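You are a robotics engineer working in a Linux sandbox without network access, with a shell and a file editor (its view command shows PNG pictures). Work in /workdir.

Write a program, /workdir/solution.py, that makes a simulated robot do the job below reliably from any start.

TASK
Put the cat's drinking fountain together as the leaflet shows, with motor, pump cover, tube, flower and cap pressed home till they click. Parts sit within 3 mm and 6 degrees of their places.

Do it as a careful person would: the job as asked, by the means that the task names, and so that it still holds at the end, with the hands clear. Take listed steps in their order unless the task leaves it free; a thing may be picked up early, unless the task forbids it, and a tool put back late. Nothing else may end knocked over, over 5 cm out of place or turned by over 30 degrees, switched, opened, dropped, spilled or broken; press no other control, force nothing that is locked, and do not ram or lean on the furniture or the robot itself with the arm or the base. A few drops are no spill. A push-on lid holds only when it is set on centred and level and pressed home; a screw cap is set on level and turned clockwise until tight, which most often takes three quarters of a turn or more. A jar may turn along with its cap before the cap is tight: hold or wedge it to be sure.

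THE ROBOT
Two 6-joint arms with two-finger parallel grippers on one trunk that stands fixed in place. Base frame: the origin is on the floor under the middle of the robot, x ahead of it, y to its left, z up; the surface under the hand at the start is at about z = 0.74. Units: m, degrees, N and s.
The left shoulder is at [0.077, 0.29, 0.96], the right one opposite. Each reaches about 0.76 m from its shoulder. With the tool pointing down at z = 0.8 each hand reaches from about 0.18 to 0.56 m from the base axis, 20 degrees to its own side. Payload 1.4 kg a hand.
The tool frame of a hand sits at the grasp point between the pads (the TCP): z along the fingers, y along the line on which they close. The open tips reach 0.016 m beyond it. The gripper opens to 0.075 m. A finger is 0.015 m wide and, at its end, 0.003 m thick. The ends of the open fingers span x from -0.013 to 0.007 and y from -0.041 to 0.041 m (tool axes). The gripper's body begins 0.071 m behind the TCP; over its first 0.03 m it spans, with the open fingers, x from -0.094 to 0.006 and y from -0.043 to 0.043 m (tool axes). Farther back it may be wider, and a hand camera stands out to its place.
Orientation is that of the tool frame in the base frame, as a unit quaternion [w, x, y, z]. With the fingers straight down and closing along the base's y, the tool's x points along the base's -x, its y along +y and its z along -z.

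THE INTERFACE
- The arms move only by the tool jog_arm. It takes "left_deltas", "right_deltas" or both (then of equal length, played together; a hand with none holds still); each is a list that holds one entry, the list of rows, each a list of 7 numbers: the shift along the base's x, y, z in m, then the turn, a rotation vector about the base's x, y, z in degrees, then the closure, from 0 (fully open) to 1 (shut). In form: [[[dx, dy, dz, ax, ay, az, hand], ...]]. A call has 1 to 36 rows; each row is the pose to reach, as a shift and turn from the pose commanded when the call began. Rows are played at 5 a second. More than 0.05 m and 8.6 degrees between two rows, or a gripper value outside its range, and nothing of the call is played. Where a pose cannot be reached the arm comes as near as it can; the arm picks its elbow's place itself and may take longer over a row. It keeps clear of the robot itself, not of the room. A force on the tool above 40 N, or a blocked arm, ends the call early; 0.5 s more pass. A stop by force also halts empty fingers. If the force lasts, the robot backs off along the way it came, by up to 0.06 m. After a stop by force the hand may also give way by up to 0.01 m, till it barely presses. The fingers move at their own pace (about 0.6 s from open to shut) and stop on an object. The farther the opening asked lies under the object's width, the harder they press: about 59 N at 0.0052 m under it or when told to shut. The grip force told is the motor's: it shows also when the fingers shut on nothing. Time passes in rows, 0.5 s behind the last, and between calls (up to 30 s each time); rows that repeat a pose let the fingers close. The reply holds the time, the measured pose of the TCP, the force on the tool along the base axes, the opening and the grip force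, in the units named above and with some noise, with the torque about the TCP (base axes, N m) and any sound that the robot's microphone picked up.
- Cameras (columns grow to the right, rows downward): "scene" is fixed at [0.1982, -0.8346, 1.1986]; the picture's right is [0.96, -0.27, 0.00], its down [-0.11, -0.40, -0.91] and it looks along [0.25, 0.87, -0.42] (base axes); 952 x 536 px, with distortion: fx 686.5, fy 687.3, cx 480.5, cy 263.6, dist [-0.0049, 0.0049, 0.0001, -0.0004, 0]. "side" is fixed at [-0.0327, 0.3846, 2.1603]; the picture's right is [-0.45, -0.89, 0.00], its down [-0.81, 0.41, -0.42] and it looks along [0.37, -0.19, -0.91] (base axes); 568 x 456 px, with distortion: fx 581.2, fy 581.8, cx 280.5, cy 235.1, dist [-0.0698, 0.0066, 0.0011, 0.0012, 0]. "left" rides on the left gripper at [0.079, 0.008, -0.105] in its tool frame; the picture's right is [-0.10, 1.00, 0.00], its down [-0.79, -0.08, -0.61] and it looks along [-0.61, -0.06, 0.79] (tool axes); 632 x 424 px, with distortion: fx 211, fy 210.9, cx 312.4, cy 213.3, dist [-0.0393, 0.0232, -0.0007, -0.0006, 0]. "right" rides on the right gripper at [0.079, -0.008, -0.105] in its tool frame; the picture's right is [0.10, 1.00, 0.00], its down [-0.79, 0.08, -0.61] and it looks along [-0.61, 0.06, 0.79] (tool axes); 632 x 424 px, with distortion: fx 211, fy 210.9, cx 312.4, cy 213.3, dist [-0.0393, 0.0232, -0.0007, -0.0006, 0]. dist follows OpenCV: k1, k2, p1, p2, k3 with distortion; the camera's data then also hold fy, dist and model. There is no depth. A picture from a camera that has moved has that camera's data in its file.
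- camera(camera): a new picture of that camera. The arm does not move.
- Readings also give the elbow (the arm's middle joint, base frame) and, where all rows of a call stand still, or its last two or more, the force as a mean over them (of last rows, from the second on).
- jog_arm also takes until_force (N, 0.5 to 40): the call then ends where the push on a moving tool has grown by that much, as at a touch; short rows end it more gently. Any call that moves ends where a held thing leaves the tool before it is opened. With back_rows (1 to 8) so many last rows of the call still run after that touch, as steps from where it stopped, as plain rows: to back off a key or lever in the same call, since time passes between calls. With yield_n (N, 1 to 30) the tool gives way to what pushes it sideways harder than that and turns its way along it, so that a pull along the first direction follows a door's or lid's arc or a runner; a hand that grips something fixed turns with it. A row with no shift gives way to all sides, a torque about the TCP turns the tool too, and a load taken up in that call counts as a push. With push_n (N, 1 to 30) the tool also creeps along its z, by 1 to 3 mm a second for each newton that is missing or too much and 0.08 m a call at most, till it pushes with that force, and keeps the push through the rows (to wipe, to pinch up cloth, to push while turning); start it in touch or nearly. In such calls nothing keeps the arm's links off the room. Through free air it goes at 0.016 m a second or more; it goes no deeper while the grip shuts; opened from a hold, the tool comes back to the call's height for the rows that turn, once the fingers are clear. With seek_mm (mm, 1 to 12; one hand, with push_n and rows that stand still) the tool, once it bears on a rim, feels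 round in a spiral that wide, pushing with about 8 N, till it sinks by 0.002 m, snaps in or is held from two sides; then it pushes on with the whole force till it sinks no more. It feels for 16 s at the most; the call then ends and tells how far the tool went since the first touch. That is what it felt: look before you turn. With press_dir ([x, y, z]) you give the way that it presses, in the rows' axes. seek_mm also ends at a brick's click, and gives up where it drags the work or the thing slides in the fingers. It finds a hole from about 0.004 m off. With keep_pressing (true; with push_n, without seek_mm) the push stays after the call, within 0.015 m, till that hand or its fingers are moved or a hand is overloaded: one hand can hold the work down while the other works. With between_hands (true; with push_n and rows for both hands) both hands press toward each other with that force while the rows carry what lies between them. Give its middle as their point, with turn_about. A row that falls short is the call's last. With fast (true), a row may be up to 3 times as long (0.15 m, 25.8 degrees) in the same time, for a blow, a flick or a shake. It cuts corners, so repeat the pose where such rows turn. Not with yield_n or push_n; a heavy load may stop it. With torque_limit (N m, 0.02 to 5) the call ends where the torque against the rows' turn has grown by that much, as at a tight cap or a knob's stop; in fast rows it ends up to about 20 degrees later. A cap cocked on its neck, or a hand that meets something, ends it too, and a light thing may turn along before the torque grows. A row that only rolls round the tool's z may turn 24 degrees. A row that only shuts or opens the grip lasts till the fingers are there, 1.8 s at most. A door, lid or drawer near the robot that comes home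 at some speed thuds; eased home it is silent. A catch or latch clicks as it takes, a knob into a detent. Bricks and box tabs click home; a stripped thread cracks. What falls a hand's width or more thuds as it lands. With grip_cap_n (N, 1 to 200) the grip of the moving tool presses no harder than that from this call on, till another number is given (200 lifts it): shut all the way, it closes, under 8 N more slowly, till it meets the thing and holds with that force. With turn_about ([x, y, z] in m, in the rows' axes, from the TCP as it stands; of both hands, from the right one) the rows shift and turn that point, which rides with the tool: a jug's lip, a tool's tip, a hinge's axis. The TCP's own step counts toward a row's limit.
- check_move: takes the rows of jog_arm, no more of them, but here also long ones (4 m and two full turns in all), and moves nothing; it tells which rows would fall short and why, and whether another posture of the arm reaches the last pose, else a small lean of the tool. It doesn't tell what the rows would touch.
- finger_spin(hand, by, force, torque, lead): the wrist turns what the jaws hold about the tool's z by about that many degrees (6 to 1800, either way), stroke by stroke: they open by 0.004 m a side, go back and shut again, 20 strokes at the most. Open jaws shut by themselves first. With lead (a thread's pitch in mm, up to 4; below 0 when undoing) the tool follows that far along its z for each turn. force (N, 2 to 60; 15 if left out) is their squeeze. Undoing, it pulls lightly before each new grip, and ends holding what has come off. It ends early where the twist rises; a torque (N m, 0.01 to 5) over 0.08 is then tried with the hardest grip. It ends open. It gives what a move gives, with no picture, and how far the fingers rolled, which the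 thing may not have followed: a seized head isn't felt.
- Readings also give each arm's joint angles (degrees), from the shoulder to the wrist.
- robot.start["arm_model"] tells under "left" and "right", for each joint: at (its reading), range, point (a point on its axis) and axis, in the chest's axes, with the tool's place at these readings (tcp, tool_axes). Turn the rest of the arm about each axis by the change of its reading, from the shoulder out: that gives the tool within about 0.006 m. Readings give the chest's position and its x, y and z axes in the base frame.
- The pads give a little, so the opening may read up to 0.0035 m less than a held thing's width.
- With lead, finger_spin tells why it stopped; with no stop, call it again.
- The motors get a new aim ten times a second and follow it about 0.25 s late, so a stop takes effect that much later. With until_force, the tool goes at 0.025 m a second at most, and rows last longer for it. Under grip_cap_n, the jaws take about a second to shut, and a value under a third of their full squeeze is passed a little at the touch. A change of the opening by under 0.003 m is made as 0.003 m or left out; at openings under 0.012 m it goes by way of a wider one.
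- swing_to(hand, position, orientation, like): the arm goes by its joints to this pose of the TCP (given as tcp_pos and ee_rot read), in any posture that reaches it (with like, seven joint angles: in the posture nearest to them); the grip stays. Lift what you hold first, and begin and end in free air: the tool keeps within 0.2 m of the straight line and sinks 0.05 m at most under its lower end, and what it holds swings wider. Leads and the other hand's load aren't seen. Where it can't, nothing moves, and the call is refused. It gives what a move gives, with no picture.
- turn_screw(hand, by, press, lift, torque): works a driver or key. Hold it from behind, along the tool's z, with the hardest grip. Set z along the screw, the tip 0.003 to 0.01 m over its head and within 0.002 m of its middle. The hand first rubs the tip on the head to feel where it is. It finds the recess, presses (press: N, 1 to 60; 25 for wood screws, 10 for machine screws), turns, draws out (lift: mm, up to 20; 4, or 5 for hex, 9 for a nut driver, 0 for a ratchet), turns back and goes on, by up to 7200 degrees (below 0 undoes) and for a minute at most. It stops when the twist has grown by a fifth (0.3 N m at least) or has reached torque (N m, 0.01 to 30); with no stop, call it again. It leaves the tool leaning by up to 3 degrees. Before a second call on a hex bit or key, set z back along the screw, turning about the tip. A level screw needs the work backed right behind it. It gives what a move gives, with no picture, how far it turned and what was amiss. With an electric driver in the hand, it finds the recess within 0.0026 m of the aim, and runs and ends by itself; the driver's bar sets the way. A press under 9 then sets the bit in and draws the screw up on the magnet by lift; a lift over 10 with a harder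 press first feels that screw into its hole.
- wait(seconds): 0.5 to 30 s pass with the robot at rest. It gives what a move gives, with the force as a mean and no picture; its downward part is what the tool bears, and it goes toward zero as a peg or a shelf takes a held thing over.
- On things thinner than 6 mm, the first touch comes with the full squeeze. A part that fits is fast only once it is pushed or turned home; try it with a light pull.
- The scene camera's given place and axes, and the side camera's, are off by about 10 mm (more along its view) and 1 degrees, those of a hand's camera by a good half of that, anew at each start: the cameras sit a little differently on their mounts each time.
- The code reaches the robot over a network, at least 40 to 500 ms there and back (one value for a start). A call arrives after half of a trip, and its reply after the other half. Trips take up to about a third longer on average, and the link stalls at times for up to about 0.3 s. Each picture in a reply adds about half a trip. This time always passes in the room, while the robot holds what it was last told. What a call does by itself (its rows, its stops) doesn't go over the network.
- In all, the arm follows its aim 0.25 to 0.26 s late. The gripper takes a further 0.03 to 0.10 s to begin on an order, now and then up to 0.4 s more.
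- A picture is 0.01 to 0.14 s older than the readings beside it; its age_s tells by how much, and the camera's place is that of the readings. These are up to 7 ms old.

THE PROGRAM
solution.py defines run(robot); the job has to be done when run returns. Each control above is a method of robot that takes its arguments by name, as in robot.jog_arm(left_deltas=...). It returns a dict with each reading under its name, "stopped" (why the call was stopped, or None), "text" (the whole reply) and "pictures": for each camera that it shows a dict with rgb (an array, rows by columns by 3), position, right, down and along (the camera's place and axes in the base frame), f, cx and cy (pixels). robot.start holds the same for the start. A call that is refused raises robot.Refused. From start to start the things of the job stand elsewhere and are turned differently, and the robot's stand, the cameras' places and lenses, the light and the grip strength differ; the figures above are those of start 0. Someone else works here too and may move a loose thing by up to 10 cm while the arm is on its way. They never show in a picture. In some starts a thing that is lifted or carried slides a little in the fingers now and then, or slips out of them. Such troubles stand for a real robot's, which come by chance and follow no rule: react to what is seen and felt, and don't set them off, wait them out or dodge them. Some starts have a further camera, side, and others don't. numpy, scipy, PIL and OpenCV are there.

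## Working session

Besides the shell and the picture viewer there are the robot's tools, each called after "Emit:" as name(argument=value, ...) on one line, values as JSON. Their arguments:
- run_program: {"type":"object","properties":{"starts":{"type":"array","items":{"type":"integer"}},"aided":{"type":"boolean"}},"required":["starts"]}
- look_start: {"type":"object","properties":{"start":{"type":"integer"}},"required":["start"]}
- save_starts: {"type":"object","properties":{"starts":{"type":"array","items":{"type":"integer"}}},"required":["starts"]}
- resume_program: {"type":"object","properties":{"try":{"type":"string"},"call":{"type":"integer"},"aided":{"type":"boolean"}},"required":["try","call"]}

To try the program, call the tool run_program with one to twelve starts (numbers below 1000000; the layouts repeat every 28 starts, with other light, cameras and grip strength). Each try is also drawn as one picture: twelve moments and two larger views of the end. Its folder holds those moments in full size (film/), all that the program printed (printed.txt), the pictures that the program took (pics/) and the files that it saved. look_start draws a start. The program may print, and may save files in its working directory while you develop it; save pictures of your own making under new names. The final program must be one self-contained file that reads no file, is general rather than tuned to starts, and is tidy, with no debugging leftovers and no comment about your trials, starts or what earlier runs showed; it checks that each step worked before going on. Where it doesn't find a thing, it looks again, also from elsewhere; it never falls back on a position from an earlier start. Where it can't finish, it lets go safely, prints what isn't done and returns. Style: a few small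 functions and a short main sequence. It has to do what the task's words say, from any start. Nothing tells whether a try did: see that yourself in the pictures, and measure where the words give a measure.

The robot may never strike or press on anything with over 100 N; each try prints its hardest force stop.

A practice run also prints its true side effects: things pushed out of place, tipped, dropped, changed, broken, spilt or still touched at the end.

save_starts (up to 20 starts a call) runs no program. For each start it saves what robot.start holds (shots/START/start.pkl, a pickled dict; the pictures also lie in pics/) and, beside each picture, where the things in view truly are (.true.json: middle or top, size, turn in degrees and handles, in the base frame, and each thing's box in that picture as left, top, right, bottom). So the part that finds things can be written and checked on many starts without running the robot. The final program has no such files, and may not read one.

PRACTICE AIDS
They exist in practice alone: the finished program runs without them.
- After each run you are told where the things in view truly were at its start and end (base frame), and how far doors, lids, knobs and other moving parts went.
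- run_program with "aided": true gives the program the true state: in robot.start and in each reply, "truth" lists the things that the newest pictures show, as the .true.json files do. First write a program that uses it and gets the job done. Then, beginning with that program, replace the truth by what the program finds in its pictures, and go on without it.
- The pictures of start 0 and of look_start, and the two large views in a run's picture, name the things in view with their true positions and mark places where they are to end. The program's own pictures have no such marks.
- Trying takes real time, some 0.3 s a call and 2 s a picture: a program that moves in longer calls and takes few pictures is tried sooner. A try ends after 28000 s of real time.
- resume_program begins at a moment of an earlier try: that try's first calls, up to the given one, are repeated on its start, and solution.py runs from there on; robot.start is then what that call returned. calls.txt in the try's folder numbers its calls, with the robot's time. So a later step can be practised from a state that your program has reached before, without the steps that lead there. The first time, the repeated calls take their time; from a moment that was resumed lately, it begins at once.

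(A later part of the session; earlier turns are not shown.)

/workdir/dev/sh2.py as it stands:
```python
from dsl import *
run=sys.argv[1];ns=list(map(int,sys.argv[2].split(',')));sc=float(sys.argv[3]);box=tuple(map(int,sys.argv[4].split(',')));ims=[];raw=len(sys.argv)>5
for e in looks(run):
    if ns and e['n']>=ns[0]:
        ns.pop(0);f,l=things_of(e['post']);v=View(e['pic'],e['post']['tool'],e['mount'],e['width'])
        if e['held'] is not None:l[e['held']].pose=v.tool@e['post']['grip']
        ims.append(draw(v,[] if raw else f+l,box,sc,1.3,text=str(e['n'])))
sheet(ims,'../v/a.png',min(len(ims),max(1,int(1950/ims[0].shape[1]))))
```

Emit:
run_program(starts=[4,49,29,37,42,44,54,55], aided=true)

```text
start 4: the program ran to its end; ended at 1576 s after 997 calls; force stops 0; side effects: none; picture: runs/024_start4/film.png
truly, at the start (base frame, m): fountain basin middle [0.589, -0.003, 0.775], turned 105.0 degrees; pump rotor middle [0.654, 0.157, 0.754], turned 105.0 degrees; pump sleeve middle [0.461, 0.365, 0.756], turned -21.0 degrees; level float middle [0.486, 0.212, 0.749], turned -45.0 degrees; mineral cartridge middle [0.536, -0.153, 0.761], turned 76.0 degrees; filter holder middle [0.677, 0.347, 0.753], turned -30.0 degrees; carbon filter middle [0.546, -0.36, 0.748], turned -90.0 degrees; carbon filter middle [0.54, -0.24, 0.748], turned -11.0 degrees; carbon filter middle [0.594, 0.155, 0.748], turned 102.0 degrees; carbon filter middle [0.465, -0.151, 0.748], turned 71.0 degrees; drinking dish middle [0.688, -0.346, 0.757], turned 89.0 degrees; pump motor middle [0.504, 0.15, 0.755], turned -97.0 degrees; pump cover middle [0.5, 0.278, 0.757], turned -3.0 degrees; riser tube middle [0.425, 0.292, 0.752], turned 174.0 degrees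; flower spout middle [0.456, -0.235, 0.753], turned -118.0 degrees; bubbler cap middle [0.474, -0.367, 0.748], turned -135.0 degrees
truly, at the end (base frame, m): fountain basin middle [0.482, -0.013, 0.775], turned 101.0 degrees; pump rotor middle [0.482, -0.013, 0.775], turned 85.0 degrees; pump sleeve middle [0.483, -0.014, 0.771], turned -85.0 degrees; level float middle [0.492, -0.063, 0.757], turned 10.0 degrees; mineral cartridge middle [0.473, 0.035, 0.769], turned 57.0 degrees; filter holder middle [0.483, -0.013, 0.813], turned -80.0 degrees; carbon filter middle [0.454, -0.057, 0.811], turned -20.0 degrees; carbon filter middle [0.44, 0.017, 0.811], turned -46.0 degrees; carbon filter middle [0.515, 0.03, 0.811], turned 83.0 degrees; carbon filter middle [0.528, -0.043, 0.811], turned 22.0 degrees; drinking dish middle [0.483, -0.012, 0.83], turned 100.0 degrees; pump motor middle [0.482, -0.013, 0.763], turned -116.0 degrees; pump cover middle [0.482, -0.013, 0.789], turned -53.0 degrees; riser tube middle [0.482, -0.013, 0.832], turned -123.0 degrees; flower spout middle [0.482, -0.013, 0.871], turned -95.0 degrees; bubbler cap middle [0.482, -0.013, 0.884], turned -80.0 degrees
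The fountain is put together.
calls 997 real 1650 cpu 72

start 49: the program ran to its end; ended at 2033 s after 1341 calls; force stops 0; side effects: none; picture: runs/024_start49/film.png
truly, at the start (base frame, m): fountain basin middle [0.661, -0.005, 0.775], turned 100.0 degrees; pump rotor middle [0.503, 0.297, 0.754], turned -49.0 degrees; pump sleeve middle [0.676, 0.146, 0.756], turned -61.0 degrees; level float middle [0.561, -0.437, 0.749], turned -7.0 degrees; mineral cartridge middle [0.55, -0.166, 0.761], turned 103.0 degrees; filter holder middle [0.659, 0.283, 0.753], turned 95.0 degrees; carbon filter middle [0.501, -0.07, 0.748], turned 51.0 degrees; carbon filter middle [0.683, -0.185, 0.748], turned 13.0 degrees; carbon filter middle [0.482, 0.021, 0.748], turned 42.0 degrees; carbon filter middle [0.482, 0.091, 0.748], turned -168.0 degrees; drinking dish middle [0.727, -0.372, 0.757], turned -69.0 degrees; pump motor middle [0.458, 0.37, 0.755], turned -91.0 degrees; pump cover middle [0.533, 0.454, 0.757], turned 130.0 degrees; riser tube middle [0.475, 0.189, 0.752], turned 80.0 degrees; flower spout middle [0.556, -0.298, 0.753], turned 144.0 degrees; bubbler cap middle [0.456, -0.332, 0.748], turned -5.0 degrees
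truly, at the end (base frame, m): fountain basin middle [0.52, -0.054, 0.775], turned 97.0 degrees; pump rotor middle [0.52, -0.054, 0.775], turned -84.0 degrees; pump sleeve middle [0.52, -0.055, 0.771], turned -97.0 degrees; level float middle [0.526, -0.104, 0.757], turned 104.0 degrees; mineral cartridge middle [0.515, -0.005, 0.769], turned -4.0 degrees; filter holder middle [0.52, -0.054, 0.813], turned 96.0 degrees; carbon filter middle [0.487, -0.096, 0.811], turned 72.0 degrees; carbon filter middle [0.562, -0.088, 0.811], turned 48.0 degrees; carbon filter middle [0.554, -0.013, 0.811], turned 35.0 degrees; carbon filter middle [0.478, -0.021, 0.811], turned -177.0 degrees; drinking dish middle [0.52, -0.053, 0.83], turned 7.0 degrees; pump motor middle [0.52, -0.054, 0.763], turned -144.0 degrees; pump cover middle [0.52, -0.054, 0.789], turned 76.0 degrees; riser tube middle [0.52, -0.054, 0.832], turned -135.0 degrees; flower spout middle [0.52, -0.054, 0.871], turned 164.0 degrees; bubbler cap middle [0.52, -0.054, 0.884], turned 15.0 degrees
Trying again: the sleeve is not where it was
Trying again: the cartridge does not go into its seat
The fountain is put together.
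calls 1341 real 2302 cpu 85

start 29: the program ran to its end; ended at 2523 s after 1666 calls; force stops 0; side effects: none; picture: runs/024_start29/film.png
truly, at the start (base frame, m): fountain basin middle [0.591, -0.098, 0.775], turned -86.0 degrees; pump rotor middle [0.466, 0.194, 0.754], turned 13.0 degrees; pump sleeve middle [0.546, 0.046, 0.756], turned -98.0 degrees; level float middle [0.458, -0.404, 0.749], turned 106.0 degrees; mineral cartridge middle [0.451, -0.139, 0.761], turned 44.0 degrees; filter holder middle [0.595, 0.19, 0.753], turned -90.0 degrees; carbon filter middle [0.528, -0.262, 0.748], turned -79.0 degrees; carbon filter middle [0.462, -0.299, 0.748], turned 75.0 degrees; carbon filter middle [0.662, -0.256, 0.748], turned -154.0 degrees; carbon filter middle [0.636, 0.054, 0.748], turned 6.0 degrees; drinking dish middle [0.605, -0.39, 0.757], turned -93.0 degrees; pump motor middle [0.447, 0.076, 0.755], turned -152.0 degrees; pump cover middle [0.453, -0.048, 0.757], turned -61.0 degrees; riser tube middle [0.463, 0.301, 0.752], turned -4.0 degrees; flower spout middle [0.463, -0.492, 0.753], turned 137.0 degrees; bubbler cap middle [0.461, -0.224, 0.748], turned -98.0 degrees
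truly, at the end (base frame, m): fountain basin middle [0.484, -0.023, 0.775], turned -89.0 degrees; pump rotor middle [0.484, -0.023, 0.775], turned -11.0 degrees; pump sleeve middle [0.484, -0.023, 0.771], turned -110.0 degrees; level float middle [0.482, 0.026, 0.757], turned -163.0 degrees; mineral cartridge middle [0.483, -0.074, 0.771], turned 103.0 degrees; filter holder middle [0.485, -0.023, 0.813], turned -89.0 degrees; carbon filter middle [0.447, -0.062, 0.811], turned -78.0 degrees; carbon filter middle [0.446, 0.014, 0.811], turned 122.0 degrees; carbon filter middle [0.523, -0.06, 0.811], turned -110.0 degrees; carbon filter middle [0.521, 0.016, 0.811], turned -8.0 degrees; drinking dish middle [0.486, -0.022, 0.83], turned -89.0 degrees; pump motor middle [0.484, -0.023, 0.763], turned -165.0 degrees; pump cover middle [0.484, -0.023, 0.791], turned -16.0 degrees; riser tube middle [0.485, -0.023, 0.834], turned -71.0 degrees; flower spout middle [0.486, -0.022, 0.872], turned -165.0 degrees; bubbler cap middle [0.486, -0.022, 0.885], turned -110.0 degrees
Not fitted: cap
calls 1666 real 3236 cpu 92

start 37: the program ran to its end; ended at 2972 s after 1972 calls; force stops 2, the hardest at 40 N; side effects: none; picture: runs/024_start37/film.png
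truly, at the start (base frame, m): fountain basin middle [0.553, 0.016, 0.775], turned -94.0 degrees; pump rotor middle [0.401, 0.221, 0.754], turned -15.0 degrees; pump sleeve middle [0.404, 0.345, 0.756], turned 90.0 degrees; level float middle [0.558, -0.299, 0.749], turned -119.0 degrees; mineral cartridge middle [0.484, -0.273, 0.761], turned -107.0 degrees; filter holder middle [0.545, 0.29, 0.753], turned -90.0 degrees; carbon filter middle [0.604, -0.211, 0.748], turned -173.0 degrees; carbon filter middle [0.546, -0.133, 0.748], turned -43.0 degrees; carbon filter middle [0.406, 0.01, 0.748], turned -145.0 degrees; carbon filter middle [0.571, 0.16, 0.748], turned -108.0 degrees; drinking dish middle [0.702, -0.363, 0.757], turned 177.0 degrees; pump motor middle [0.389, 0.125, 0.755], turned 88.0 degrees; pump cover middle [0.399, 0.453, 0.757], turned 19.0 degrees; riser tube middle [0.557, 0.425, 0.752], turned -1.0 degrees; flower spout middle [0.453, -0.373, 0.753], turned -178.0 degrees; bubbler cap middle [0.462, -0.132, 0.748], turned 115.0 degrees
truly, at the end (base frame, m): fountain basin middle [0.493, -0.023, 0.775], turned -102.0 degrees; pump rotor middle [0.493, -0.022, 0.775], turned -43.0 degrees; pump sleeve middle [0.493, -0.023, 0.771], turned 4.0 degrees; level float middle [0.502, 0.026, 0.757], turned -130.0 degrees; mineral cartridge middle [0.483, -0.071, 0.769], turned -28.0 degrees; filter holder middle [0.494, -0.023, 0.813], turned 168.0 degrees; carbon filter middle [0.448, -0.053, 0.811], turned -140.0 degrees; carbon filter middle [0.464, 0.021, 0.811], turned -96.0 degrees; carbon filter middle [0.538, 0.006, 0.811], turned -147.0 degrees; drinking dish middle [0.493, -0.024, 0.83], turned 168.0 degrees; pump motor middle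 [0.493, -0.023, 0.763], turned 91.0 degrees; pump cover middle [0.493, -0.023, 0.789], turned -70.0 degrees; riser tube middle [0.493, -0.023, 0.832], turned 149.0 degrees; flower spout middle [0.493, -0.023, 0.871], turned -133.0 degrees; bubbler cap middle [0.493, -0.023, 0.884], turned -151.0 degrees
Trying again: the left hand met something
Trying again: the left hand met something
Trying again: the left arm was stopped
Trying again: the dish is not where it was
Trying again: the left arm was stopped
Trying again: something has been moved
Trying again: something has been moved
Trying again: the dish does not go into its seat
Trying again: the dish does not go into its seat
Trying again: the left hand does not get there
The fountain is put together.
calls 1972 real 3181 cpu 138

start 42: the program ran to its end; ended at 1709 s after 993 calls; force stops 9, the hardest at 65 N; side effects: none; picture: runs/024_start42/film.png
truly, at the start (base frame, m): fountain basin middle [0.538, 0.097, 0.775], turned -93.0 degrees; pump rotor middle [0.432, 0.342, 0.754], turned 39.0 degrees; pump sleeve middle [0.438, 0.254, 0.756], turned -137.0 degrees; level float middle [0.394, 0.168, 0.749], turned -122.0 degrees; mineral cartridge middle [0.454, -0.343, 0.761], turned -61.0 degrees; filter holder middle [0.587, 0.479, 0.753], turned -85.0 degrees; carbon filter middle [0.386, -0.088, 0.748], turned -4.0 degrees; carbon filter middle [0.546, -0.051, 0.748], turned 94.0 degrees; carbon filter middle [0.61, -0.037, 0.748], turned -2.0 degrees; carbon filter middle [0.603, 0.243, 0.748], turned -86.0 degrees; drinking dish middle [0.546, -0.182, 0.757], turned -87.0 degrees; pump motor middle [0.383, 0.012, 0.755], turned -80.0 degrees; pump cover middle [0.369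, 0.345, 0.757], turned -177.0 degrees; riser tube middle [0.441, 0.488, 0.752], turned 23.0 degrees; flower spout middle [0.407, -0.192, 0.753], turned 25.0 degrees; bubbler cap middle [0.478, -0.051, 0.748], turned 86.0 degrees
truly, at the end (base frame, m): fountain basin middle [0.46, 0.08, 0.775], turned -91.0 degrees; pump rotor middle [0.46, 0.081, 0.775], turned -2.0 degrees; pump sleeve middle [0.46, 0.08, 0.771], turned 162.0 degrees; level float middle [0.461, 0.13, 0.757], turned 163.0 degrees; mineral cartridge middle [0.46, 0.03, 0.769], turned 29.0 degrees; filter holder middle [0.461, 0.081, 0.813], turned -91.0 degrees; carbon filter middle [0.424, 0.119, 0.811], turned 0.0 degrees; carbon filter middle [0.423, 0.043, 0.811], turned -177.0 degrees; carbon filter middle [0.499, 0.043, 0.811], turned 11.0 degrees; carbon filter middle [0.5, 0.117, 0.811], turned -132.0 degrees; drinking dish middle [0.46, 0.081, 0.83], turned -91.0 degrees; pump motor middle [0.46, 0.08, 0.763], turned -81.0 degrees; pump cover middle [0.46, 0.08, 0.789], turned 106.0 degrees; riser tube middle [0.46, 0.08, 0.832], turned -8.0 degrees; flower spout middle [0.46, 0.08, 0.871], turned 50.0 degrees; bubbler cap middle [0.46, 0.08, 0.884], turned 71.0 degrees
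Trying again: the left arm was stopped
Trying again: something has been moved
Trying again: the left arm was stopped
Trying again: the left arm was stopped
Trying again: the left arm was stopped
Trying again: the left arm was stopped
Trying again: something has been moved
Trying again: the left arm was stopped
Trying again: the left arm was stopped
Trying again: the left arm was stopped
Trying again: the left arm was stopped
The fountain is put together.
calls 993 real 1792 cpu 86

start 44: the program ran to its end; ended at 2621 s after 1682 calls; force stops 0; side effects: none; picture: runs/024_start44/film.png
truly, at the start (base frame, m): fountain basin middle [0.59, 0.026, 0.775], turned -125.0 degrees; pump rotor middle [0.486, 0.529, 0.754], turned 142.0 degrees; pump sleeve middle [0.456, 0.285, 0.756], turned 170.0 degrees; level float middle [0.645, 0.2, 0.749], turned -141.0 degrees; mineral cartridge middle [0.475, -0.174, 0.761], turned 175.0 degrees; filter holder middle [0.606, 0.383, 0.753], turned 96.0 degrees; carbon filter middle [0.436, -0.088, 0.748], turned -175.0 degrees; carbon filter middle [0.542, -0.202, 0.748], turned 99.0 degrees; carbon filter middle [0.628, -0.149, 0.748], turned -35.0 degrees; carbon filter middle [0.573, 0.247, 0.748], turned 85.0 degrees; drinking dish middle [0.717, -0.303, 0.757], turned 64.0 degrees; pump motor middle [0.455, 0.392, 0.755], turned -28.0 degrees; pump cover middle [0.434, 0.009, 0.757], turned -126.0 degrees; riser tube middle [0.41, 0.123, 0.752], turned -107.0 degrees; flower spout middle [0.485, 0.201, 0.753], turned 162.0 degrees; bubbler cap middle [0.464, -0.263, 0.748], turned 48.0 degrees
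truly, at the end (base frame, m): fountain basin middle [0.492, 0.039, 0.775], turned -128.0 degrees; pump rotor middle [0.492, 0.039, 0.775], turned 97.0 degrees; pump sleeve middle [0.492, 0.04, 0.771], turned 103.0 degrees; level float middle [0.524, 0.079, 0.757], turned -90.0 degrees; mineral cartridge middle [0.462, 0.001, 0.769], turned -148.0 degrees; filter holder middle [0.492, 0.04, 0.813], turned 52.0 degrees; carbon filter middle [0.546, 0.046, 0.811], turned -168.0 degrees; carbon filter middle [0.437, 0.033, 0.811], turned 90.0 degrees; carbon filter middle [0.499, -0.014, 0.811], turned 47.0 degrees; carbon filter middle [0.486, 0.093, 0.811], turned 2.0 degrees; drinking dish middle [0.51, -0.427, 0.757], turned 89.0 degrees; pump motor middle [0.492, 0.039, 0.763], turned -67.0 degrees; pump cover middle [0.492, 0.039, 0.789], turned -166.0 degrees; riser tube middle [0.492, 0.039, 0.832], turned -51.0 degrees; flower spout middle [0.485, 0.201, 0.753], turned 162.0 degrees; bubbler cap middle [0.528, -0.254, 0.748], turned 40.0 degrees
Trying again: the right hand met something
Trying again: the dish does not go into its seat
Trying again: something has been moved
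Trying again: the dish does not go into its seat
Trying again: the dish does not go into its seat
Trying again: the dish is not where it was
Trying again: the dish is not where it was
Trying again: the dish is not where it was
Trying again: the dish does not go into its seat
Trying again: the dish does not go into its seat
Trying again: the dish is not where it was
Trying again: the dish is not where it was
Trying again: the dish is not where it was
Trying again: the dish does not go into its seat
Not fitted: dish, flower, cap
calls 1682 real 2998 cpu 115

start 54: the program ran to its end; ended at 1684 s after 1184 calls; force stops 0; side effects: none; picture: runs/024_start54/film.png
truly, at the start (base frame, m): fountain basin middle [0.638, 0.009, 0.775], turned 79.0 degrees; pump rotor middle [0.485, 0.11, 0.754], turned -90.0 degrees; pump sleeve middle [0.471, 0.04, 0.756], turned 125.0 degrees; level float middle [0.493, -0.07, 0.749], turned -88.0 degrees; mineral cartridge middle [0.49, -0.405, 0.761], turned 138.0 degrees; filter holder middle [0.65, 0.37, 0.753], turned 35.0 degrees; carbon filter middle [0.481, -0.144, 0.748], turned 77.0 degrees; carbon filter middle [0.647, -0.48, 0.748], turned 31.0 degrees; carbon filter middle [0.628, -0.128, 0.748], turned 14.0 degrees; carbon filter middle [0.696, 0.181, 0.748], turned -104.0 degrees; drinking dish middle [0.627, -0.266, 0.757], turned -85.0 degrees; pump motor middle [0.443, 0.236, 0.755], turned 43.0 degrees; pump cover middle [0.547, 0.212, 0.757], turned -35.0 degrees; riser tube middle [0.555, 0.146, 0.752], turned 14.0 degrees; flower spout middle [0.481, -0.266, 0.753], turned -86.0 degrees; bubbler cap middle [0.55, -0.423, 0.748], turned 138.0 degrees
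truly, at the end (base frame, m): fountain basin middle [0.519, 0.072, 0.775], turned 80.0 degrees; pump rotor middle [0.519, 0.072, 0.775], turned -84.0 degrees; pump sleeve middle [0.519, 0.073, 0.771], turned 71.0 degrees; level float middle [0.511, 0.023, 0.757], turned -52.0 degrees; filter holder middle [0.519, 0.073, 0.813], turned -9.0 degrees; carbon filter middle [0.475, 0.042, 0.811], turned 97.0 degrees; carbon filter middle [0.564, 0.104, 0.811], turned 83.0 degrees; carbon filter middle [0.551, 0.029, 0.811], turned 34.0 degrees; carbon filter middle [0.488, 0.117, 0.811], turned -143.0 degrees; drinking dish middle [0.519, 0.073, 0.83], turned -9.0 degrees; pump motor middle [0.519, 0.072, 0.763], turned -12.0 degrees; pump cover middle [0.519, 0.072, 0.789], turned -60.0 degrees; riser tube middle [0.519, 0.072, 0.832], turned 105.0 degrees; flower spout middle [0.519, 0.072, 0.871], turned -40.0 degrees; bubbler cap middle [0.519, 0.072, 0.884], turned -171.0 degrees
The fountain is put together.
calls 1184 real 1760 cpu 82

start 55: the program ran to its end; ended at 834 s after 525 calls; force stops 0; side effects: none; picture: runs/024_start55/film.png
truly, at the start (base frame, m): fountain basin middle [0.5, 0.199, 0.775], turned 89.0 degrees; pump rotor middle [0.446, 0.426, 0.754], turned 98.0 degrees; pump sleeve middle [0.438, 0.341, 0.756], turned 74.0 degrees; level float middle [0.447, -0.265, 0.749], turned -93.0 degrees; mineral cartridge middle [0.48, -0.058, 0.761], turned 158.0 degrees; filter holder middle [0.566, 0.482, 0.753], turned 173.0 degrees; carbon filter middle [0.366, -0.269, 0.748], turned 108.0 degrees; carbon filter middle [0.412, -0.1, 0.748], turned -75.0 degrees; carbon filter middle [0.53, 0.071, 0.748],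 turned -104.0 degrees; carbon filter middle [0.36, 0.253, 0.748], turned -128.0 degrees; drinking dish middle [0.562, -0.182, 0.757], turned -86.0 degrees; pump motor middle [0.374, 0.182, 0.755], turned 161.0 degrees; pump cover middle [0.449, 0.064, 0.757], turned 140.0 degrees; riser tube middle [0.421, 0.519, 0.752], turned 123.0 degrees; flower spout middle [0.404, -0.184, 0.753], turned -50.0 degrees; bubbler cap middle [0.383, 0.061, 0.748], turned 57.0 degrees
truly, at the end (base frame, m): fountain basin middle [0.5, 0.199, 0.775], turned 89.0 degrees; pump rotor middle [0.5, 0.199, 0.775], turned 59.0 degrees; pump sleeve middle [0.5, 0.199, 0.771], turned -31.0 degrees; level float middle [0.472, -0.299, 0.749], turned -91.0 degrees; mineral cartridge middle [0.499, 0.248, 0.77], turned 112.0 degrees; filter holder middle [0.566, 0.482, 0.753], turned 173.0 degrees; carbon filter middle [0.366, -0.269, 0.748], turned 108.0 degrees; carbon filter middle [0.412, -0.1, 0.748], turned -75.0 degrees; carbon filter middle [0.53, 0.071, 0.748], turned -104.0 degrees; carbon filter middle [0.36, 0.253, 0.748], turned -128.0 degrees; drinking dish middle [0.562, -0.182, 0.757], turned -86.0 degrees; pump motor middle [0.5, 0.199, 0.763], turned -92.0 degrees; pump cover middle [0.5, 0.199, 0.789], turned -132.0 degrees; riser tube middle [0.5, 0.199, 0.832], turned 74.0 degrees; flower spout middle [0.404, -0.184, 0.753], turned -50.0 degrees; bubbler cap middle [0.383, 0.061, 0.748], turned 57.0 degrees
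Trying again: something has been moved
Trying again: the fingers did not close on the float
Trying again: the fingers did not close on the float
Trying again: the fingers did not close on the float
Trying again: the fingers did not close on the float
Trying again: the fingers did not close on the float
Trying again: the fingers did not close on the float
Trying again: something has been moved
Trying again: something has been moved
Trying again: the fingers did not close on the float
Trying again: the fingers did not close on the float
Trying again: the fingers did not close on the float
Trying again: the fingers did not close on the float
Trying again: something has been moved
Trying again: the fingers did not close on the float
Not fitted: float, filter holder, filter, filter, filter, filter, dish, flower, cap
calls 525 real 856 cpu 65
```

```bash
cd /workdir/dev; n=$(grep -m1 "NEXT_MOVE float" ../runs/024_start55/trace.txt | cut -d' ' -f1 | tr -d '#'); echo $n; ./q 024_start55 $n $((n+24)) 135 | grep -v "NEXT_MOVE" | head -40
```

```text
#25 r travel [494.8 -477. 968.7] L[1. 0.9 1.3] F -0.5 w 75.0 
#26 @l [0.2 -0.5 -2.7 0.1 -0.6 -0.1] basi 552/84 filt 149/70
#26 @l [-0.8 1.8 -0.3 0.1 -0.1 0.1] basi 535/84
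#26 @l [-0.2 0.1 -0.3 0.4 -0.5 0.] basi 500/86
#26 @l [0.5 -0.4 1.1 0.4 0.3 0.2] basi 226/69
#26 @l [-0.4 -0.3 -0.9 -0.1 0.1 -0.] basi 365/81
#26 @l [1. -2.3 -0.2 -0.1 0.1 0.1] basi 79/100
#26 @r [2.7 1.8 -3.9 -0.1 0.2 -0.4] 
#26 @r [0.9 1.4 1.4 0.1 0.5 0.4] basi 423/88 filt 145/67
#26 @r [-1. 0.5 0.5 -0.3 0.2 0.3] basi 99/76 filt 148/61
#26 @r [1.4 -2. 5.6 -0.6 0.3 -0.2] basi 548/78 filt 144/64
#26 @r [-1. -0.3 0.2 -0.2 0.4 0.] basi 6/83
#26 @r [0. -0.1 -0.2 0.1 -0. -0.] 
#26 map 16 [] basin[1. 0.] tridge[4. 1.] cover[2. 2.] cap[3. 0.] flower[5. 2.] float[6. 3.] motor[1. 0.] dish[4. 2.] sleeve[-
#26 plan left lean 20 r 331 joints [23. 21. 132. 4. 98. 21.] to [0. 0. 8.] True
#26 PICK left motor[372.8 181.5 755.] [-3.8 0. 29.1]
#27 r travel [303.7 -411.2 971.1] L[1. -2.9 -1.] F 0.4 w 75.0 
#28 l travel [368.5 182.9 813.3] L[0.6 -1.4 -1.1] F -0.5 w 75.0 
#29 l set_fingers [368. 182.6 812.9] L[0.5 0.3 0.3] F -0.6 w 55.9 
#30 follow motor [372.8 181.5 755.] -> [378.4 118. 755.] True true off [1.6 0. 0.]
#30 @l [-1.6 1.3 -0.1 -0.1 -0.1 -0.2] basi 150/70
#30 TROUBLE Moved something has been moved
#30 plan left lean 5 r 367 joints [35. 34. 111. 31. 86. -85.] to [0. 0. 8.] True
#30 PICK left motor[378.4 118. 755.] [0.5 0.8 28.5]
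#32 l travel [381. 117.8 846.4] L[-1.7 1.3 -0.1] F 0.1 w 55.9 
#33 l set_fingers [380.8 117.9 846.5] L[0.2 -0.1 -0.1] F 0.2 w 55.9 
#34 @l [1.9 0.6 0.6 -0. -0.4 0.] basi 91/66 moto 155/62
#35 l steer [379. 118. 792.5] L[-0.1 0.2 0.9] F 1.1 w 55.9 
#36 @l [0.8 0.5 0.1 0. -0.4 0.] basi 61/97
#37 l steer [378.6 118.8 769.9] L[0.4 -0.2 -0.5] F 0.8 w 55.9 
#38 @l [-0.2 -0.6 -0. 0.1 -0.4 -0.] basi 41/100 moto 142/64
#39 l set_fingers [378.7 118.4 770.] L[0.1 -0.4 -0.6] F 0.8 w 38.1 
#40 l pick [379.1 118.8 788.7] L[-0.4 -0.7 0.7] F -2.0 w 38.1 e[-0.8 -1.8 -1.1] f18.8/18 t0.3/0
#41 @l [-0.5 -0.3 -0.8 0.1 -0.3 -0.1] h0.84 e[-0.7 -1.4 -0.4] f18.1/18 t0.5/0 basi 52/100
#41 INSERT left [0. 0. 8.]
#41 ENTER left [0. 0. 8.]
#43 l travel [495.5 196.7 825.8] L[1.5 0.1 -0.4] F -0.7 w 38.1 e[-2.2 -2.2 0.7] f56.1/57 t0.3/0
#44 @l [-0.9 -1.5 1.2 0. 0.3 0.] h0.93 e[-0.8 -0.2 -0.5] f57.3/57 t0.3/0 basi 470/75
#45 l steer [498. 196.8 849.7] L[0. 1.1 2.2] F -1.1 w 38.1 e[-1. -0.8 -1.1] f79.9/79 t0.1/0
#46 l steer [498.2 198.5 851.4] L[-0.1 0.6 2.6] F -1.0 w 38.1 e[-1.2 -0.6 -0.9] f81.6/80 t0.4/1
```

```bash
cd /workdir/dev; grep -B3 "TROUBLE.*stopped" ../runs/024_start42/trace.txt | grep -v "^--" | cut -c1-190 | head -24
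```

```text
#355    jog l set_fingers [463.8  81.  875.9] lag [-2.7 -0.1 -0.5] F 28.3 w 30.3  head pan, tilt: [5.7, 57.4]
#356   look l corr [ 4.5 -1.   9.9 -0.8 -0.5  0.2]   basi 680/82 dish 125/61 filt 40/50
#357    jog l steer [473.1  79.3 893.1] lag [0. 0. 0.] F 13.9 w 30.6  head pan, tilt: [5.7, 57.4] stopped in row 3 (left hand): the force on the tool passed its limit at 55 N (the readings a
#357 TROUBLE Trouble the left arm was stopped
#467  plan left lean 20 r 564 joints [-19.  67.  46.  42.  94.  15.] to [ 0.  0. 59.] True
#467 PICK  left filter holder[594.7 489.7 754.5] [-3.3 -1.9 27.1]
#468    jog l travel [573.1 481.9 799.9] lag [0. 0. 0.] F 0.4 w 44.5  head pan, tilt: [5.7, 57.4] stopped in row 4 (left hand): the force on the tool passed its limit at 40 N (the readings a
#468 TROUBLE Trouble the left arm was stopped
#468  plan left lean 20 r 564 joints [-21.  69.  43.  46.  79. -29.] to [ 0.  0. 59.] True
#468 PICK  left filter holder[594.7 489.7 754.5] [-3.6  1.  27.1]
#469    jog l travel [566.6 480.  801.7] lag [0. 0. 0.] F 0.3 w 44.5  head pan, tilt: [5.7, 57.4] stopped in row 3 (left hand): the force on the tool passed its limit at 40 N (the readings a
#469 TROUBLE Trouble the left arm was stopped
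#469  plan left lean 20 r 565 joints [-19.  73.  36.  53. 103.  45.] to [ 0.  0. 59.] True
#469 PICK  left filter holder[594.7 489.7 754.5] [-1.9 -3.3 27.1]
#470    jog l travel [557.7 476.7 799.6] lag [0. 0. 0.] F -0.3 w 44.5  head pan, tilt: [5.7, 57.4] stopped in row 5 (left hand): the force on the tool passed its limit at 40 N (the readings 
#470 TROUBLE Trouble the left arm was stopped
#470  plan left lean 25 r 565 joints [-23.  73.  36.  54.  67. -61.] to [ 0.  0. 59.] True
#470 PICK  left filter holder[594.7 489.7 754.5] [-3.3  3.3 27. ]
#471    jog l travel [542.9 471.7 791.7] lag [0. 0. 0.] F -2.9 w 44.5  head pan, tilt: [5.7, 57.4] stopped in row 6 (left hand): the force on the tool passed its limit at 65 N (the readings 
#471 TROUBLE Trouble the left arm was stopped
#474  plan left lean 25 r 550 joints [-16.  74.  34.  62. 114.  78.] to [ 0.  0. 59.] True
#474 PICK  left filter holder[579.6 484.5 752.4] [-0.  -4.6 27. ]
#475    jog l travel [560.1 469.4 794.4] lag [0. 0. 0.] F -1.1 w 44.5  head pan, tilt: [5.7, 57.4] stopped in row 30 (left hand): the force on the tool passed its limit at 40 N (the readings
#475 TROUBLE Trouble the left arm was stopped
```

```bash
cd /workdir/dev; ./q 024_start42 340 364 150 | cut -c1-150; ./q 024_start42 458 469 150
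```

```text
#340 @l [-0.3 -0. -0.2 0.1 -0.6 0.1] h0.79 e[-0.5 1.5 1.7] f72.0/74 t0.6/1 basi 554/81 filt 50/66
#341 l steer [454.9 81.2 875.4] L[-0.1 1.3 0.8] F 0.1 w 16.7 e[0.3 1.5 2.2] f68.6/71 t0.4/1 head pan, tilt: [5.7, 57.4]
#342 l steer [455.9 81.7 877.4] L[-0.3 0.8 0.2] F -0.3 w 16.7 e[0.4 1.1 2.2] f70.6/73 t0.5/1 head pan, tilt: [5.7, 57.4]
#343 @l [0.2 -0. 0.3 0.1 -0.4 -0.] h0.78 e[0. 1.2 2.] f70.8/73 t0.4/1 basi 547/76 filt 44/68
#343 SINK left 54 6
#344 l sink [455.3 81.7 870.6] L[0.4 0.8 0.4] F 0.8 w 16.7 e[-0.1 2.1 2.1] f63.7/66 t0.5/1 head pan, tilt: [5.7, 57.4]
#345 l sink [455.5 80.8 865.6] L[0.2 1.7 0.4] F 0.8 w 16.7 e[-0.2 1.1 2.1] f58.7/61 t0.9/1 head pan, tilt: [5.7, 57.4]
#346 l sink [455.4 79.9 861.8] L[0.3 2.5 1.7] F -0.3 w 16.7 e[-0.1 2. 1.8] f54.9/57 t0.9/1 head pan, tilt: [5.7, 57.4]
#347 l sink [455.6 80.3 860.9] L[0.1 2.1 0.1] F 0.6 w 16.7 e[-0.3 1.6 1.7] f54.0/56 t0.9/1 head pan, tilt: [5.7, 57.4]
#348 l sink [455.5 80.3 859.5] L[0.3 2.1 -1.] F 6.7 w 16.7 e[-0.2 1.7 2.2] f52.6/55 t1.0/1 head pan, tilt: [5.7, 57.4]
#349 l unload [455.1 80.6 860.5] L[0.6 1.8 1.7] F 0.8 w 16.7 e[0.2 1.4 2.2] f53.6/55 t1.0/1 head pan, tilt: [5.7, 57.4]
#350 @l [0.4 0.3 -0.2 0.1 -0.3 0.1] h0.85 e[-0.3 1.3 2.3] f53.5/55 t1.0/1 basi 560/77 filt 29/66
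#350 RELEASE left 28
#351 l set_fingers [455.2 81.8 859.8] L[0.9 0.9 2.2] F 0.2 w 27.5 e[0. 0.3 2.7] f53.0/55 t0.9/0 head pan, tilt: [5.7, 57.4]
#352 l release [457.2 80.8 898.3] L[-1.1 1.9 1.7] F -0.1 w 27.5 head pan, tilt: [5.7, 57.4]
#353 @l [-0.1 0.6 -0.3 -0. 0. -0.1] basi 738/80 filt 116/66
#353 seated tube off [-0.4 0.6 1.8] ([0.795, 0.872], 0, -7.0) -91.0 check 167/0.98 0.3 [0.2 -0.1 0.9 -0.2 -1. -0.] due 1
#353 PRESS_ON tube[457.4 79.7 832.]
#354 l travel [461.2 80.9 875.6] L[-4.7 1.4 -17.7] F 29.4 w 27.5 head pan, tilt: [5.7, 57.4] heard: snap
#355 l set_fingers [463.8 81. 875.9] L[-2.7 -0.1 -0.5] F 28.3 w 30.3 head pan, tilt: [5.7, 57.4]
#356 @l [4.5 -1. 9.9 -0.8 -0.5 0.2] basi 680/82 dish 125/61 filt 40/50
#357 l steer [473.1 79.3 893.1] L[0. 0. 0.] F 13.9 w 30.6 head pan, tilt: [5.7, 57.4] stopped in row 3 (left hand): the force on the tool passed its l
#357 TROUBLE Trouble the left arm was stopped
#357 NEXT_MOVE cartridge[452.1 -348.2 761.1] None
#357 plan right lean 15 r 392 joints [-7. 32. 109. 21. 87. -6.] to [50. 0. 8.] True
#357 PICK right cartridge[452.1 -348.2 761.1] [-2.8 0. 49.]
#358 l travel [301.4 413.7 959.] L[3.2 0.1 11.1] F 0.6 w 30.6 head pan, tilt: [5.7, 57.4]
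#359 r travel [450.3 -348.3 819.1] L[-1. 0.1 0.] F 0.3 w 33.7 head pan, tilt: [5.7, 57.4]
#360 r set_fingers [450.3 -348.2 819.2] L[0. -0.1 -0.1] F 0.0 w 43.9 head pan, tilt: [5.7, 57.4]
#361 @r [-1.7 1. 1. 0.9 -0.3 0.2] basi 15/100
#362 r steer [448.9 -347.5 814.2] L[-0.3 0.5 -0.2] F 0.6 w 43.9 head pan, tilt: [5.7, 57.4]
#363 @r [-0.3 0.3 0.3 0.6 -0.3 0.1] basi 16/88
#364 r steer [447.5 -346.9 789.5] L[0.5 0.5 -0.6] F 1.0 w 43.9 head pan, tilt: [5.7, 57.4]
#458 l unload [458.6 129. 797.5] L[2.3 0.5 -0.8] F 0.5 w 24.5 e[-0.1 0.1 -1.] f32.7/32 t0.9/1 head pan, tilt: [5.7, 57.4]
#459 @l [0.4 1.2 1.2 0.2 0.1 0.1] h0.85 e[-1.1 -1.4 -2.2] f33.9/32 t1.2/1 basi 279/87 filt 133/62
#459 RELEASE left 36
#460 l set_fingers [459.1 129.2 798.3] L[2.2 1.6 -0.4] F 1.1 w 36.4 e[-1.3 -0.4 -25.9] f33.5/8 t1.0/0 head pan, tilt: [5.7, 57.4]
#461 l release [459.3 130.8 817.6] L[2. -0.2 2.2] F -1.3 w 36.4 head pan, tilt: [5.7, 57.4]
#462 @l [-0.9 -0.4 -0.6 0.2 -0.1 -0.] basi 439/79 filt 141/70
#462 seated float off [0.1 0.1 -0.1] ([0.748, 0.766], 0, 163.0) -91.0 check 7/1.00 1.0 [0.9 -0.3 0.1 -0. 0. 0.] due 0
#462 NEXT_MOVE filter holder[585. 476.5 753.2] None
#462 plan left lean 15 r 551 joints [-19. 70. 42. 48. 89. 1.] to [0. 0. 59.] True
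#462 PICK left filter holder[585. 476.5 753.2] [-2.8 -0.7 27.]
#463 l travel [580. 473.9 811.6] L[4.3 1.5 2.8] F -0.3 w 36.4 head pan, tilt: [5.7, 57.4]
#464 l set_fingers [580.9 475.1 813.4] L[-0.9 -1.3 -2.] F -0.1 w 44.5 head pan, tilt: [5.7, 57.4]
#465 follow filter holder [585. 476.5 753.2] -> [590.5 488.2 754.4] True true off [-3.5 -9.2 -1.4]
#465 @l [-0. -0. -0. -0. 0. -0.] 
#466 l steer [588.4 488.1 794.] L[-1.6 -2.2 -3.] F 0.2 w 44.5 head pan, tilt: [5.7, 57.4]
#467 @l [-3.1 -1.2 -4.3 -1.2 -0. -0.] 
#467 TROUBLE Moved something has been moved
#467 NEXT_MOVE filter holder[594.7 489.7 754.5] None
#467 plan left lean 20 r 564 joints [-19. 67. 46. 42. 94. 15.] to [0. 0. 59.] True
#467 PICK left filter holder[594.7 489.7 754.5] [-3.3 -1.9 27.1]
#468 l travel [573.1 481.9 799.9] L[0. 0. 0.] F 0.4 w 44.5 head pan, tilt: [5.7, 57.4] stopped in row 4 (left hand): the force on the tool passed its 
#468 TROUBLE Trouble the left arm was stopped
#468 NEXT_MOVE filter holder[594.7 489.7 754.5] None
#468 plan left lean 20 r 564 joints [-21. 69. 43. 46. 79. -29.] to [0. 0. 59.] True
#468 PICK left filter holder[594.7 489.7 754.5] [-3.6 1. 27.1]
#469 l travel [566.6 480. 801.7] L[0. 0. 0.] F 0.3 w 44.5 head pan, tilt: [5.7, 57.4] stopped in row 3 (left hand): the force on the tool passed its l
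#469 TROUBLE Trouble the left arm was stopped
#469 NEXT_MOVE filter holder[594.7 489.7 754.5] None
#469 plan left lean 20 r 565 joints [-19. 73. 36. 53. 103. 45.] to [0. 0. 59.] True
#469 PICK left filter holder[594.7 489.7 754.5] [-1.9 -3.3 27.1]
```

```bash
cd /workdir/dev; n=$(grep -m1 "PICK.*float" ../runs/024_start55/trace.txt | cut -d' ' -f1 | tr -d '#'); ./q 024_start55 $n $((n+16)) 135; grep "float" ../runs/024_start55/trace.txt | grep "follow\|PICK" | cut -c1-120 | head -12
```

```text
#362 l press_on [498.9 249.4 827.1] L[-0.1 -0.7 0.5] F -1.0 w 18.4 
#362 seated cartridge off [-2.4 -1. 0.6] ([0.747, 0.792], 4, 112.0) 89.0 check 37/0.68 2.7 [0.1 -1.5 2.4 -0.1 0.9 0.] due 0
#362 NEXT_MOVE float[442.4 -269.1 749.] None
#362 plan right lean 10 r 382 joints [5. 39. 101. 30. 92. 3.] to [372. 4. 740.] False
#362 PICK right float[442.4 -269.1 749.] [-1.9 0. 24.8]
#363 l travel [304.5 413.5 970.8] L[0.1 -0. -0.4] F 0.5 w 18.4 
#364 r travel [441.8 -271.8 810.6] L[-1.4 2.7 1.2] F 0.7 w 75.0 
#365 r set_fingers [441.7 -271.6 810.1] L[0.1 -0.2 0.5] F -0.1 w 42.0 
#366 @r [4.6 -1.4 -1.3 -0.1 0.1 -0.1] 
#367 r steer [439.1 -267.2 790.1] L[0.3 -0.8 0.2] F 0.6 w 42.0 
#368 @r [0.9 0.1 -0.7 0.1 0.1 -0.1] 
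#369 r steer [439.8 -268.2 766.2] L[-0.5 -0.4 -1.2] F 0.9 w 42.0 
#370 @r [0.3 1. -0.3 0. 0.2 0.1] 
#371 r steer [436.7 -267.5 764.] L[1.3 -0.7 -0.3] F -0.1 w 42.0 
#372 r steer [439.8 -267.9 765.2] L[0. -0.6 -0.7] F 0.1 w 42.0 
#373 r steer [439.3 -268.3 764.5] L[-0.7 -0.1 -0.4] F 0.3 w 42.0 
#374 @r [0.2 0.5 -0.2 0.1 0.2 0.1] 
#375 r set_fingers [438.7 -267.6 764.1] L[0.1 -0.3 -0.1] F -0.0 w 0.0 
#376 r set_fingers [438.3 -268.1 763.9] L[0.4 0.2 0.1] F -0.3 w 41.8 
#376 TROUBLE Trouble the fingers did not close on the float
#376 NEXT_MOVE float[440.4 -267.9 749.] None
#376 plan right lean 10 r 380 joints [6. 37. 104. 30. 87. -26.] to [372. 4. 740.] False
#376 PICK right float[440.4 -267.9 749.] [-1.7 -1. 24.8]
#377 r travel [439. -267.6 812.5] L[0.1 -1.2 -0.6] F -0.2 w 41.8 
#378 r set_fingers [439. -267.6 812.5] L[0. 0. 0.] F -0.3 w 41.8 
#362 PICK  right float[ 442.4 -269.1  749. ] [-1.9  0.  24.8]
#376 PICK  right float[ 440.4 -267.9  749. ] [-1.7 -1.  24.8]
#387 PICK  right float[ 440.8 -271.8  749. ] [-0.8  0.5 24.5]
#396 PICK  right float[ 440.5 -269.8  749. ] [-0.5 -0.8 24.5]
#399   follow float [ 440.5 -269.8  749. ] -> [ 440.5 -277.2  749. ] True true off [4.5 5.2 0. ]
#407 PICK  right float[ 440.  -276.1  749. ] [-0.5  0.8 24.5]
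#418 PICK  right float[ 438.2 -272.8  749. ] [-0.  -1.  24.5]
#422   follow float [ 438.2 -272.8  749. ] -> [ 443.1 -277.6  749. ] True true off [1.9 5.6 0. ]
#431 PICK  right float[ 441.9 -277.3  749. ] [ 0.   1.  24.5]
#435   follow float [ 441.9 -277.3  749. ] -> [ 436.1 -262.5  749. ] True true off [ 8.9 -9.5  0. ]
#435 PICK  right float[ 436.1 -262.5  749. ] [ 0.   1.  24.5]
#448   follow float [ 435.7 -262.3  749. ] -> [ 439.4 -274.7  749. ] True true off [5.6 2.7 0. ]
```

```bash
cd /workdir/dev; python sh2.py 024_start55 366,374 1 0,0,632,424; cp ../v/a.png ../v/b.png; python sh2.py 024_start42 465,467 1 0,0,632,424; python - <<'E'
import cv2,numpy as np
a,b=cv2.imread('../v/b.png'),cv2.imread('../v/a.png');cv2.imwrite('../v/a.png',np.vstack([a,b]))
E
ls ../runs/024_start42/film | head -20
```

```text
00_0s.png
01_47s.png
02_133s.png
03_192s.png
04_265s.png
05_409s.png
06_576s.png
07_880s.png
08_1030s.png
09_1207s.png
10_1486s.png
11_1709s.pngTraceback (most recent call last):
  File "/workdir/dev/sh2.py", line 8, in <module>
    sheet(ims,'../v/a.png',min(len(ims),max(1,int(1950/ims[0].shape[1]))))
                                                       ~~~^^^
IndexError: list index out of range
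Traceback (most recent call last):
  File "/workdir/dev/sh2.py", line 8, in <module>
    sheet(ims,'../v/a.png',min(len(ims),max(1,int(1950/ims[0].shape[1]))))
                                                       ~~~^^^
IndexError: list index out of range
```

View /workdir/v/a.png

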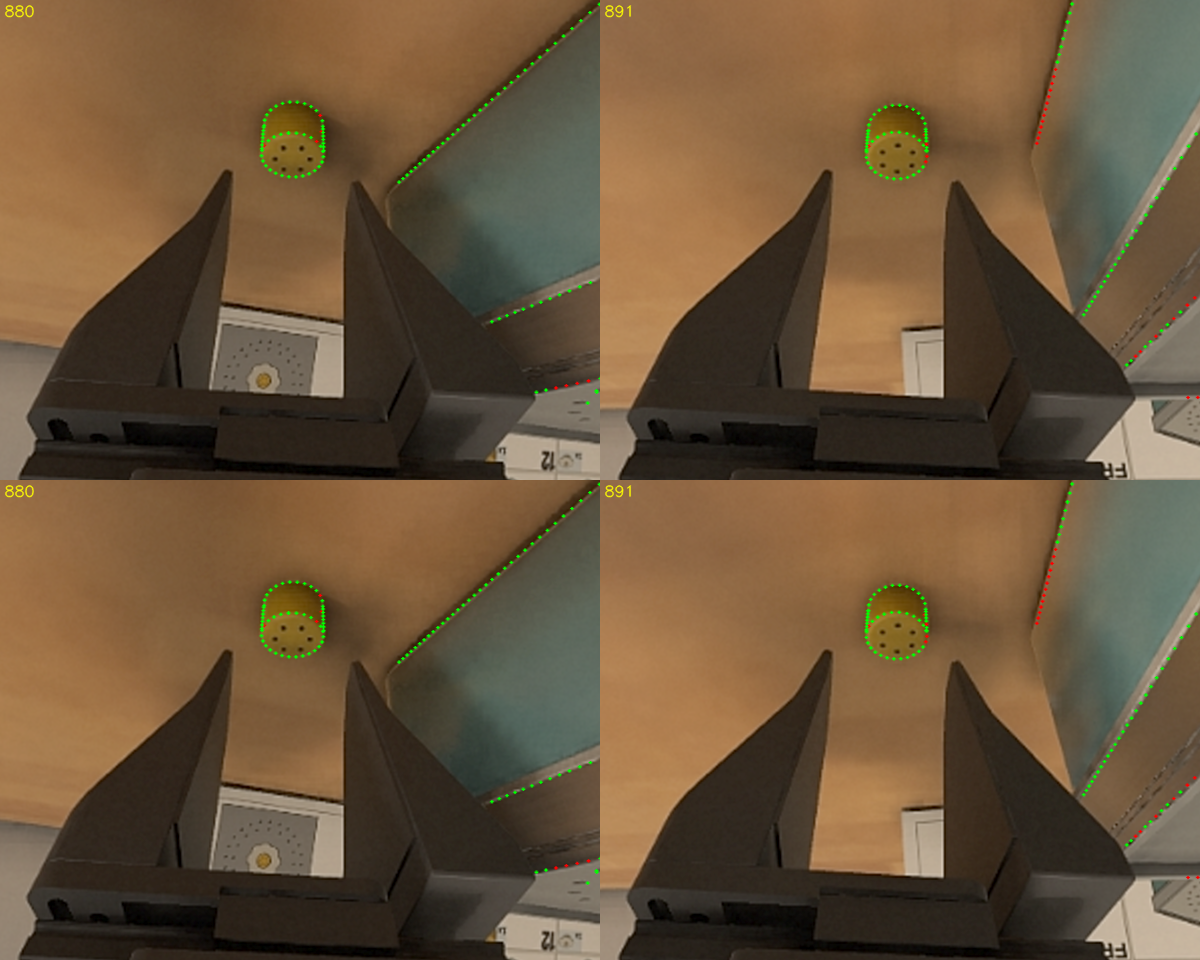

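```bash
cd /workdir/dev; rm -f ds/015_start{2,5,7,9}.pkl; python mkds.py 024_start55 024_start42 024_start44 024_start37 024_start29 024_start49; python sh2.py 024_start55 366,374 .95 0,0,632,424; cp ../v/a.png ../v/b.png; python sh2.py 024_start42 465,467 .95 0,0,632,424; python - <<'E'
import cv2,numpy as np
a,b=cv2.imread('../v/b.png'),cv2.imread('../v/a.png');cv2.imwrite('../v/a.png',np.vstack([a,b]))
E
```

```text
(no output)
```

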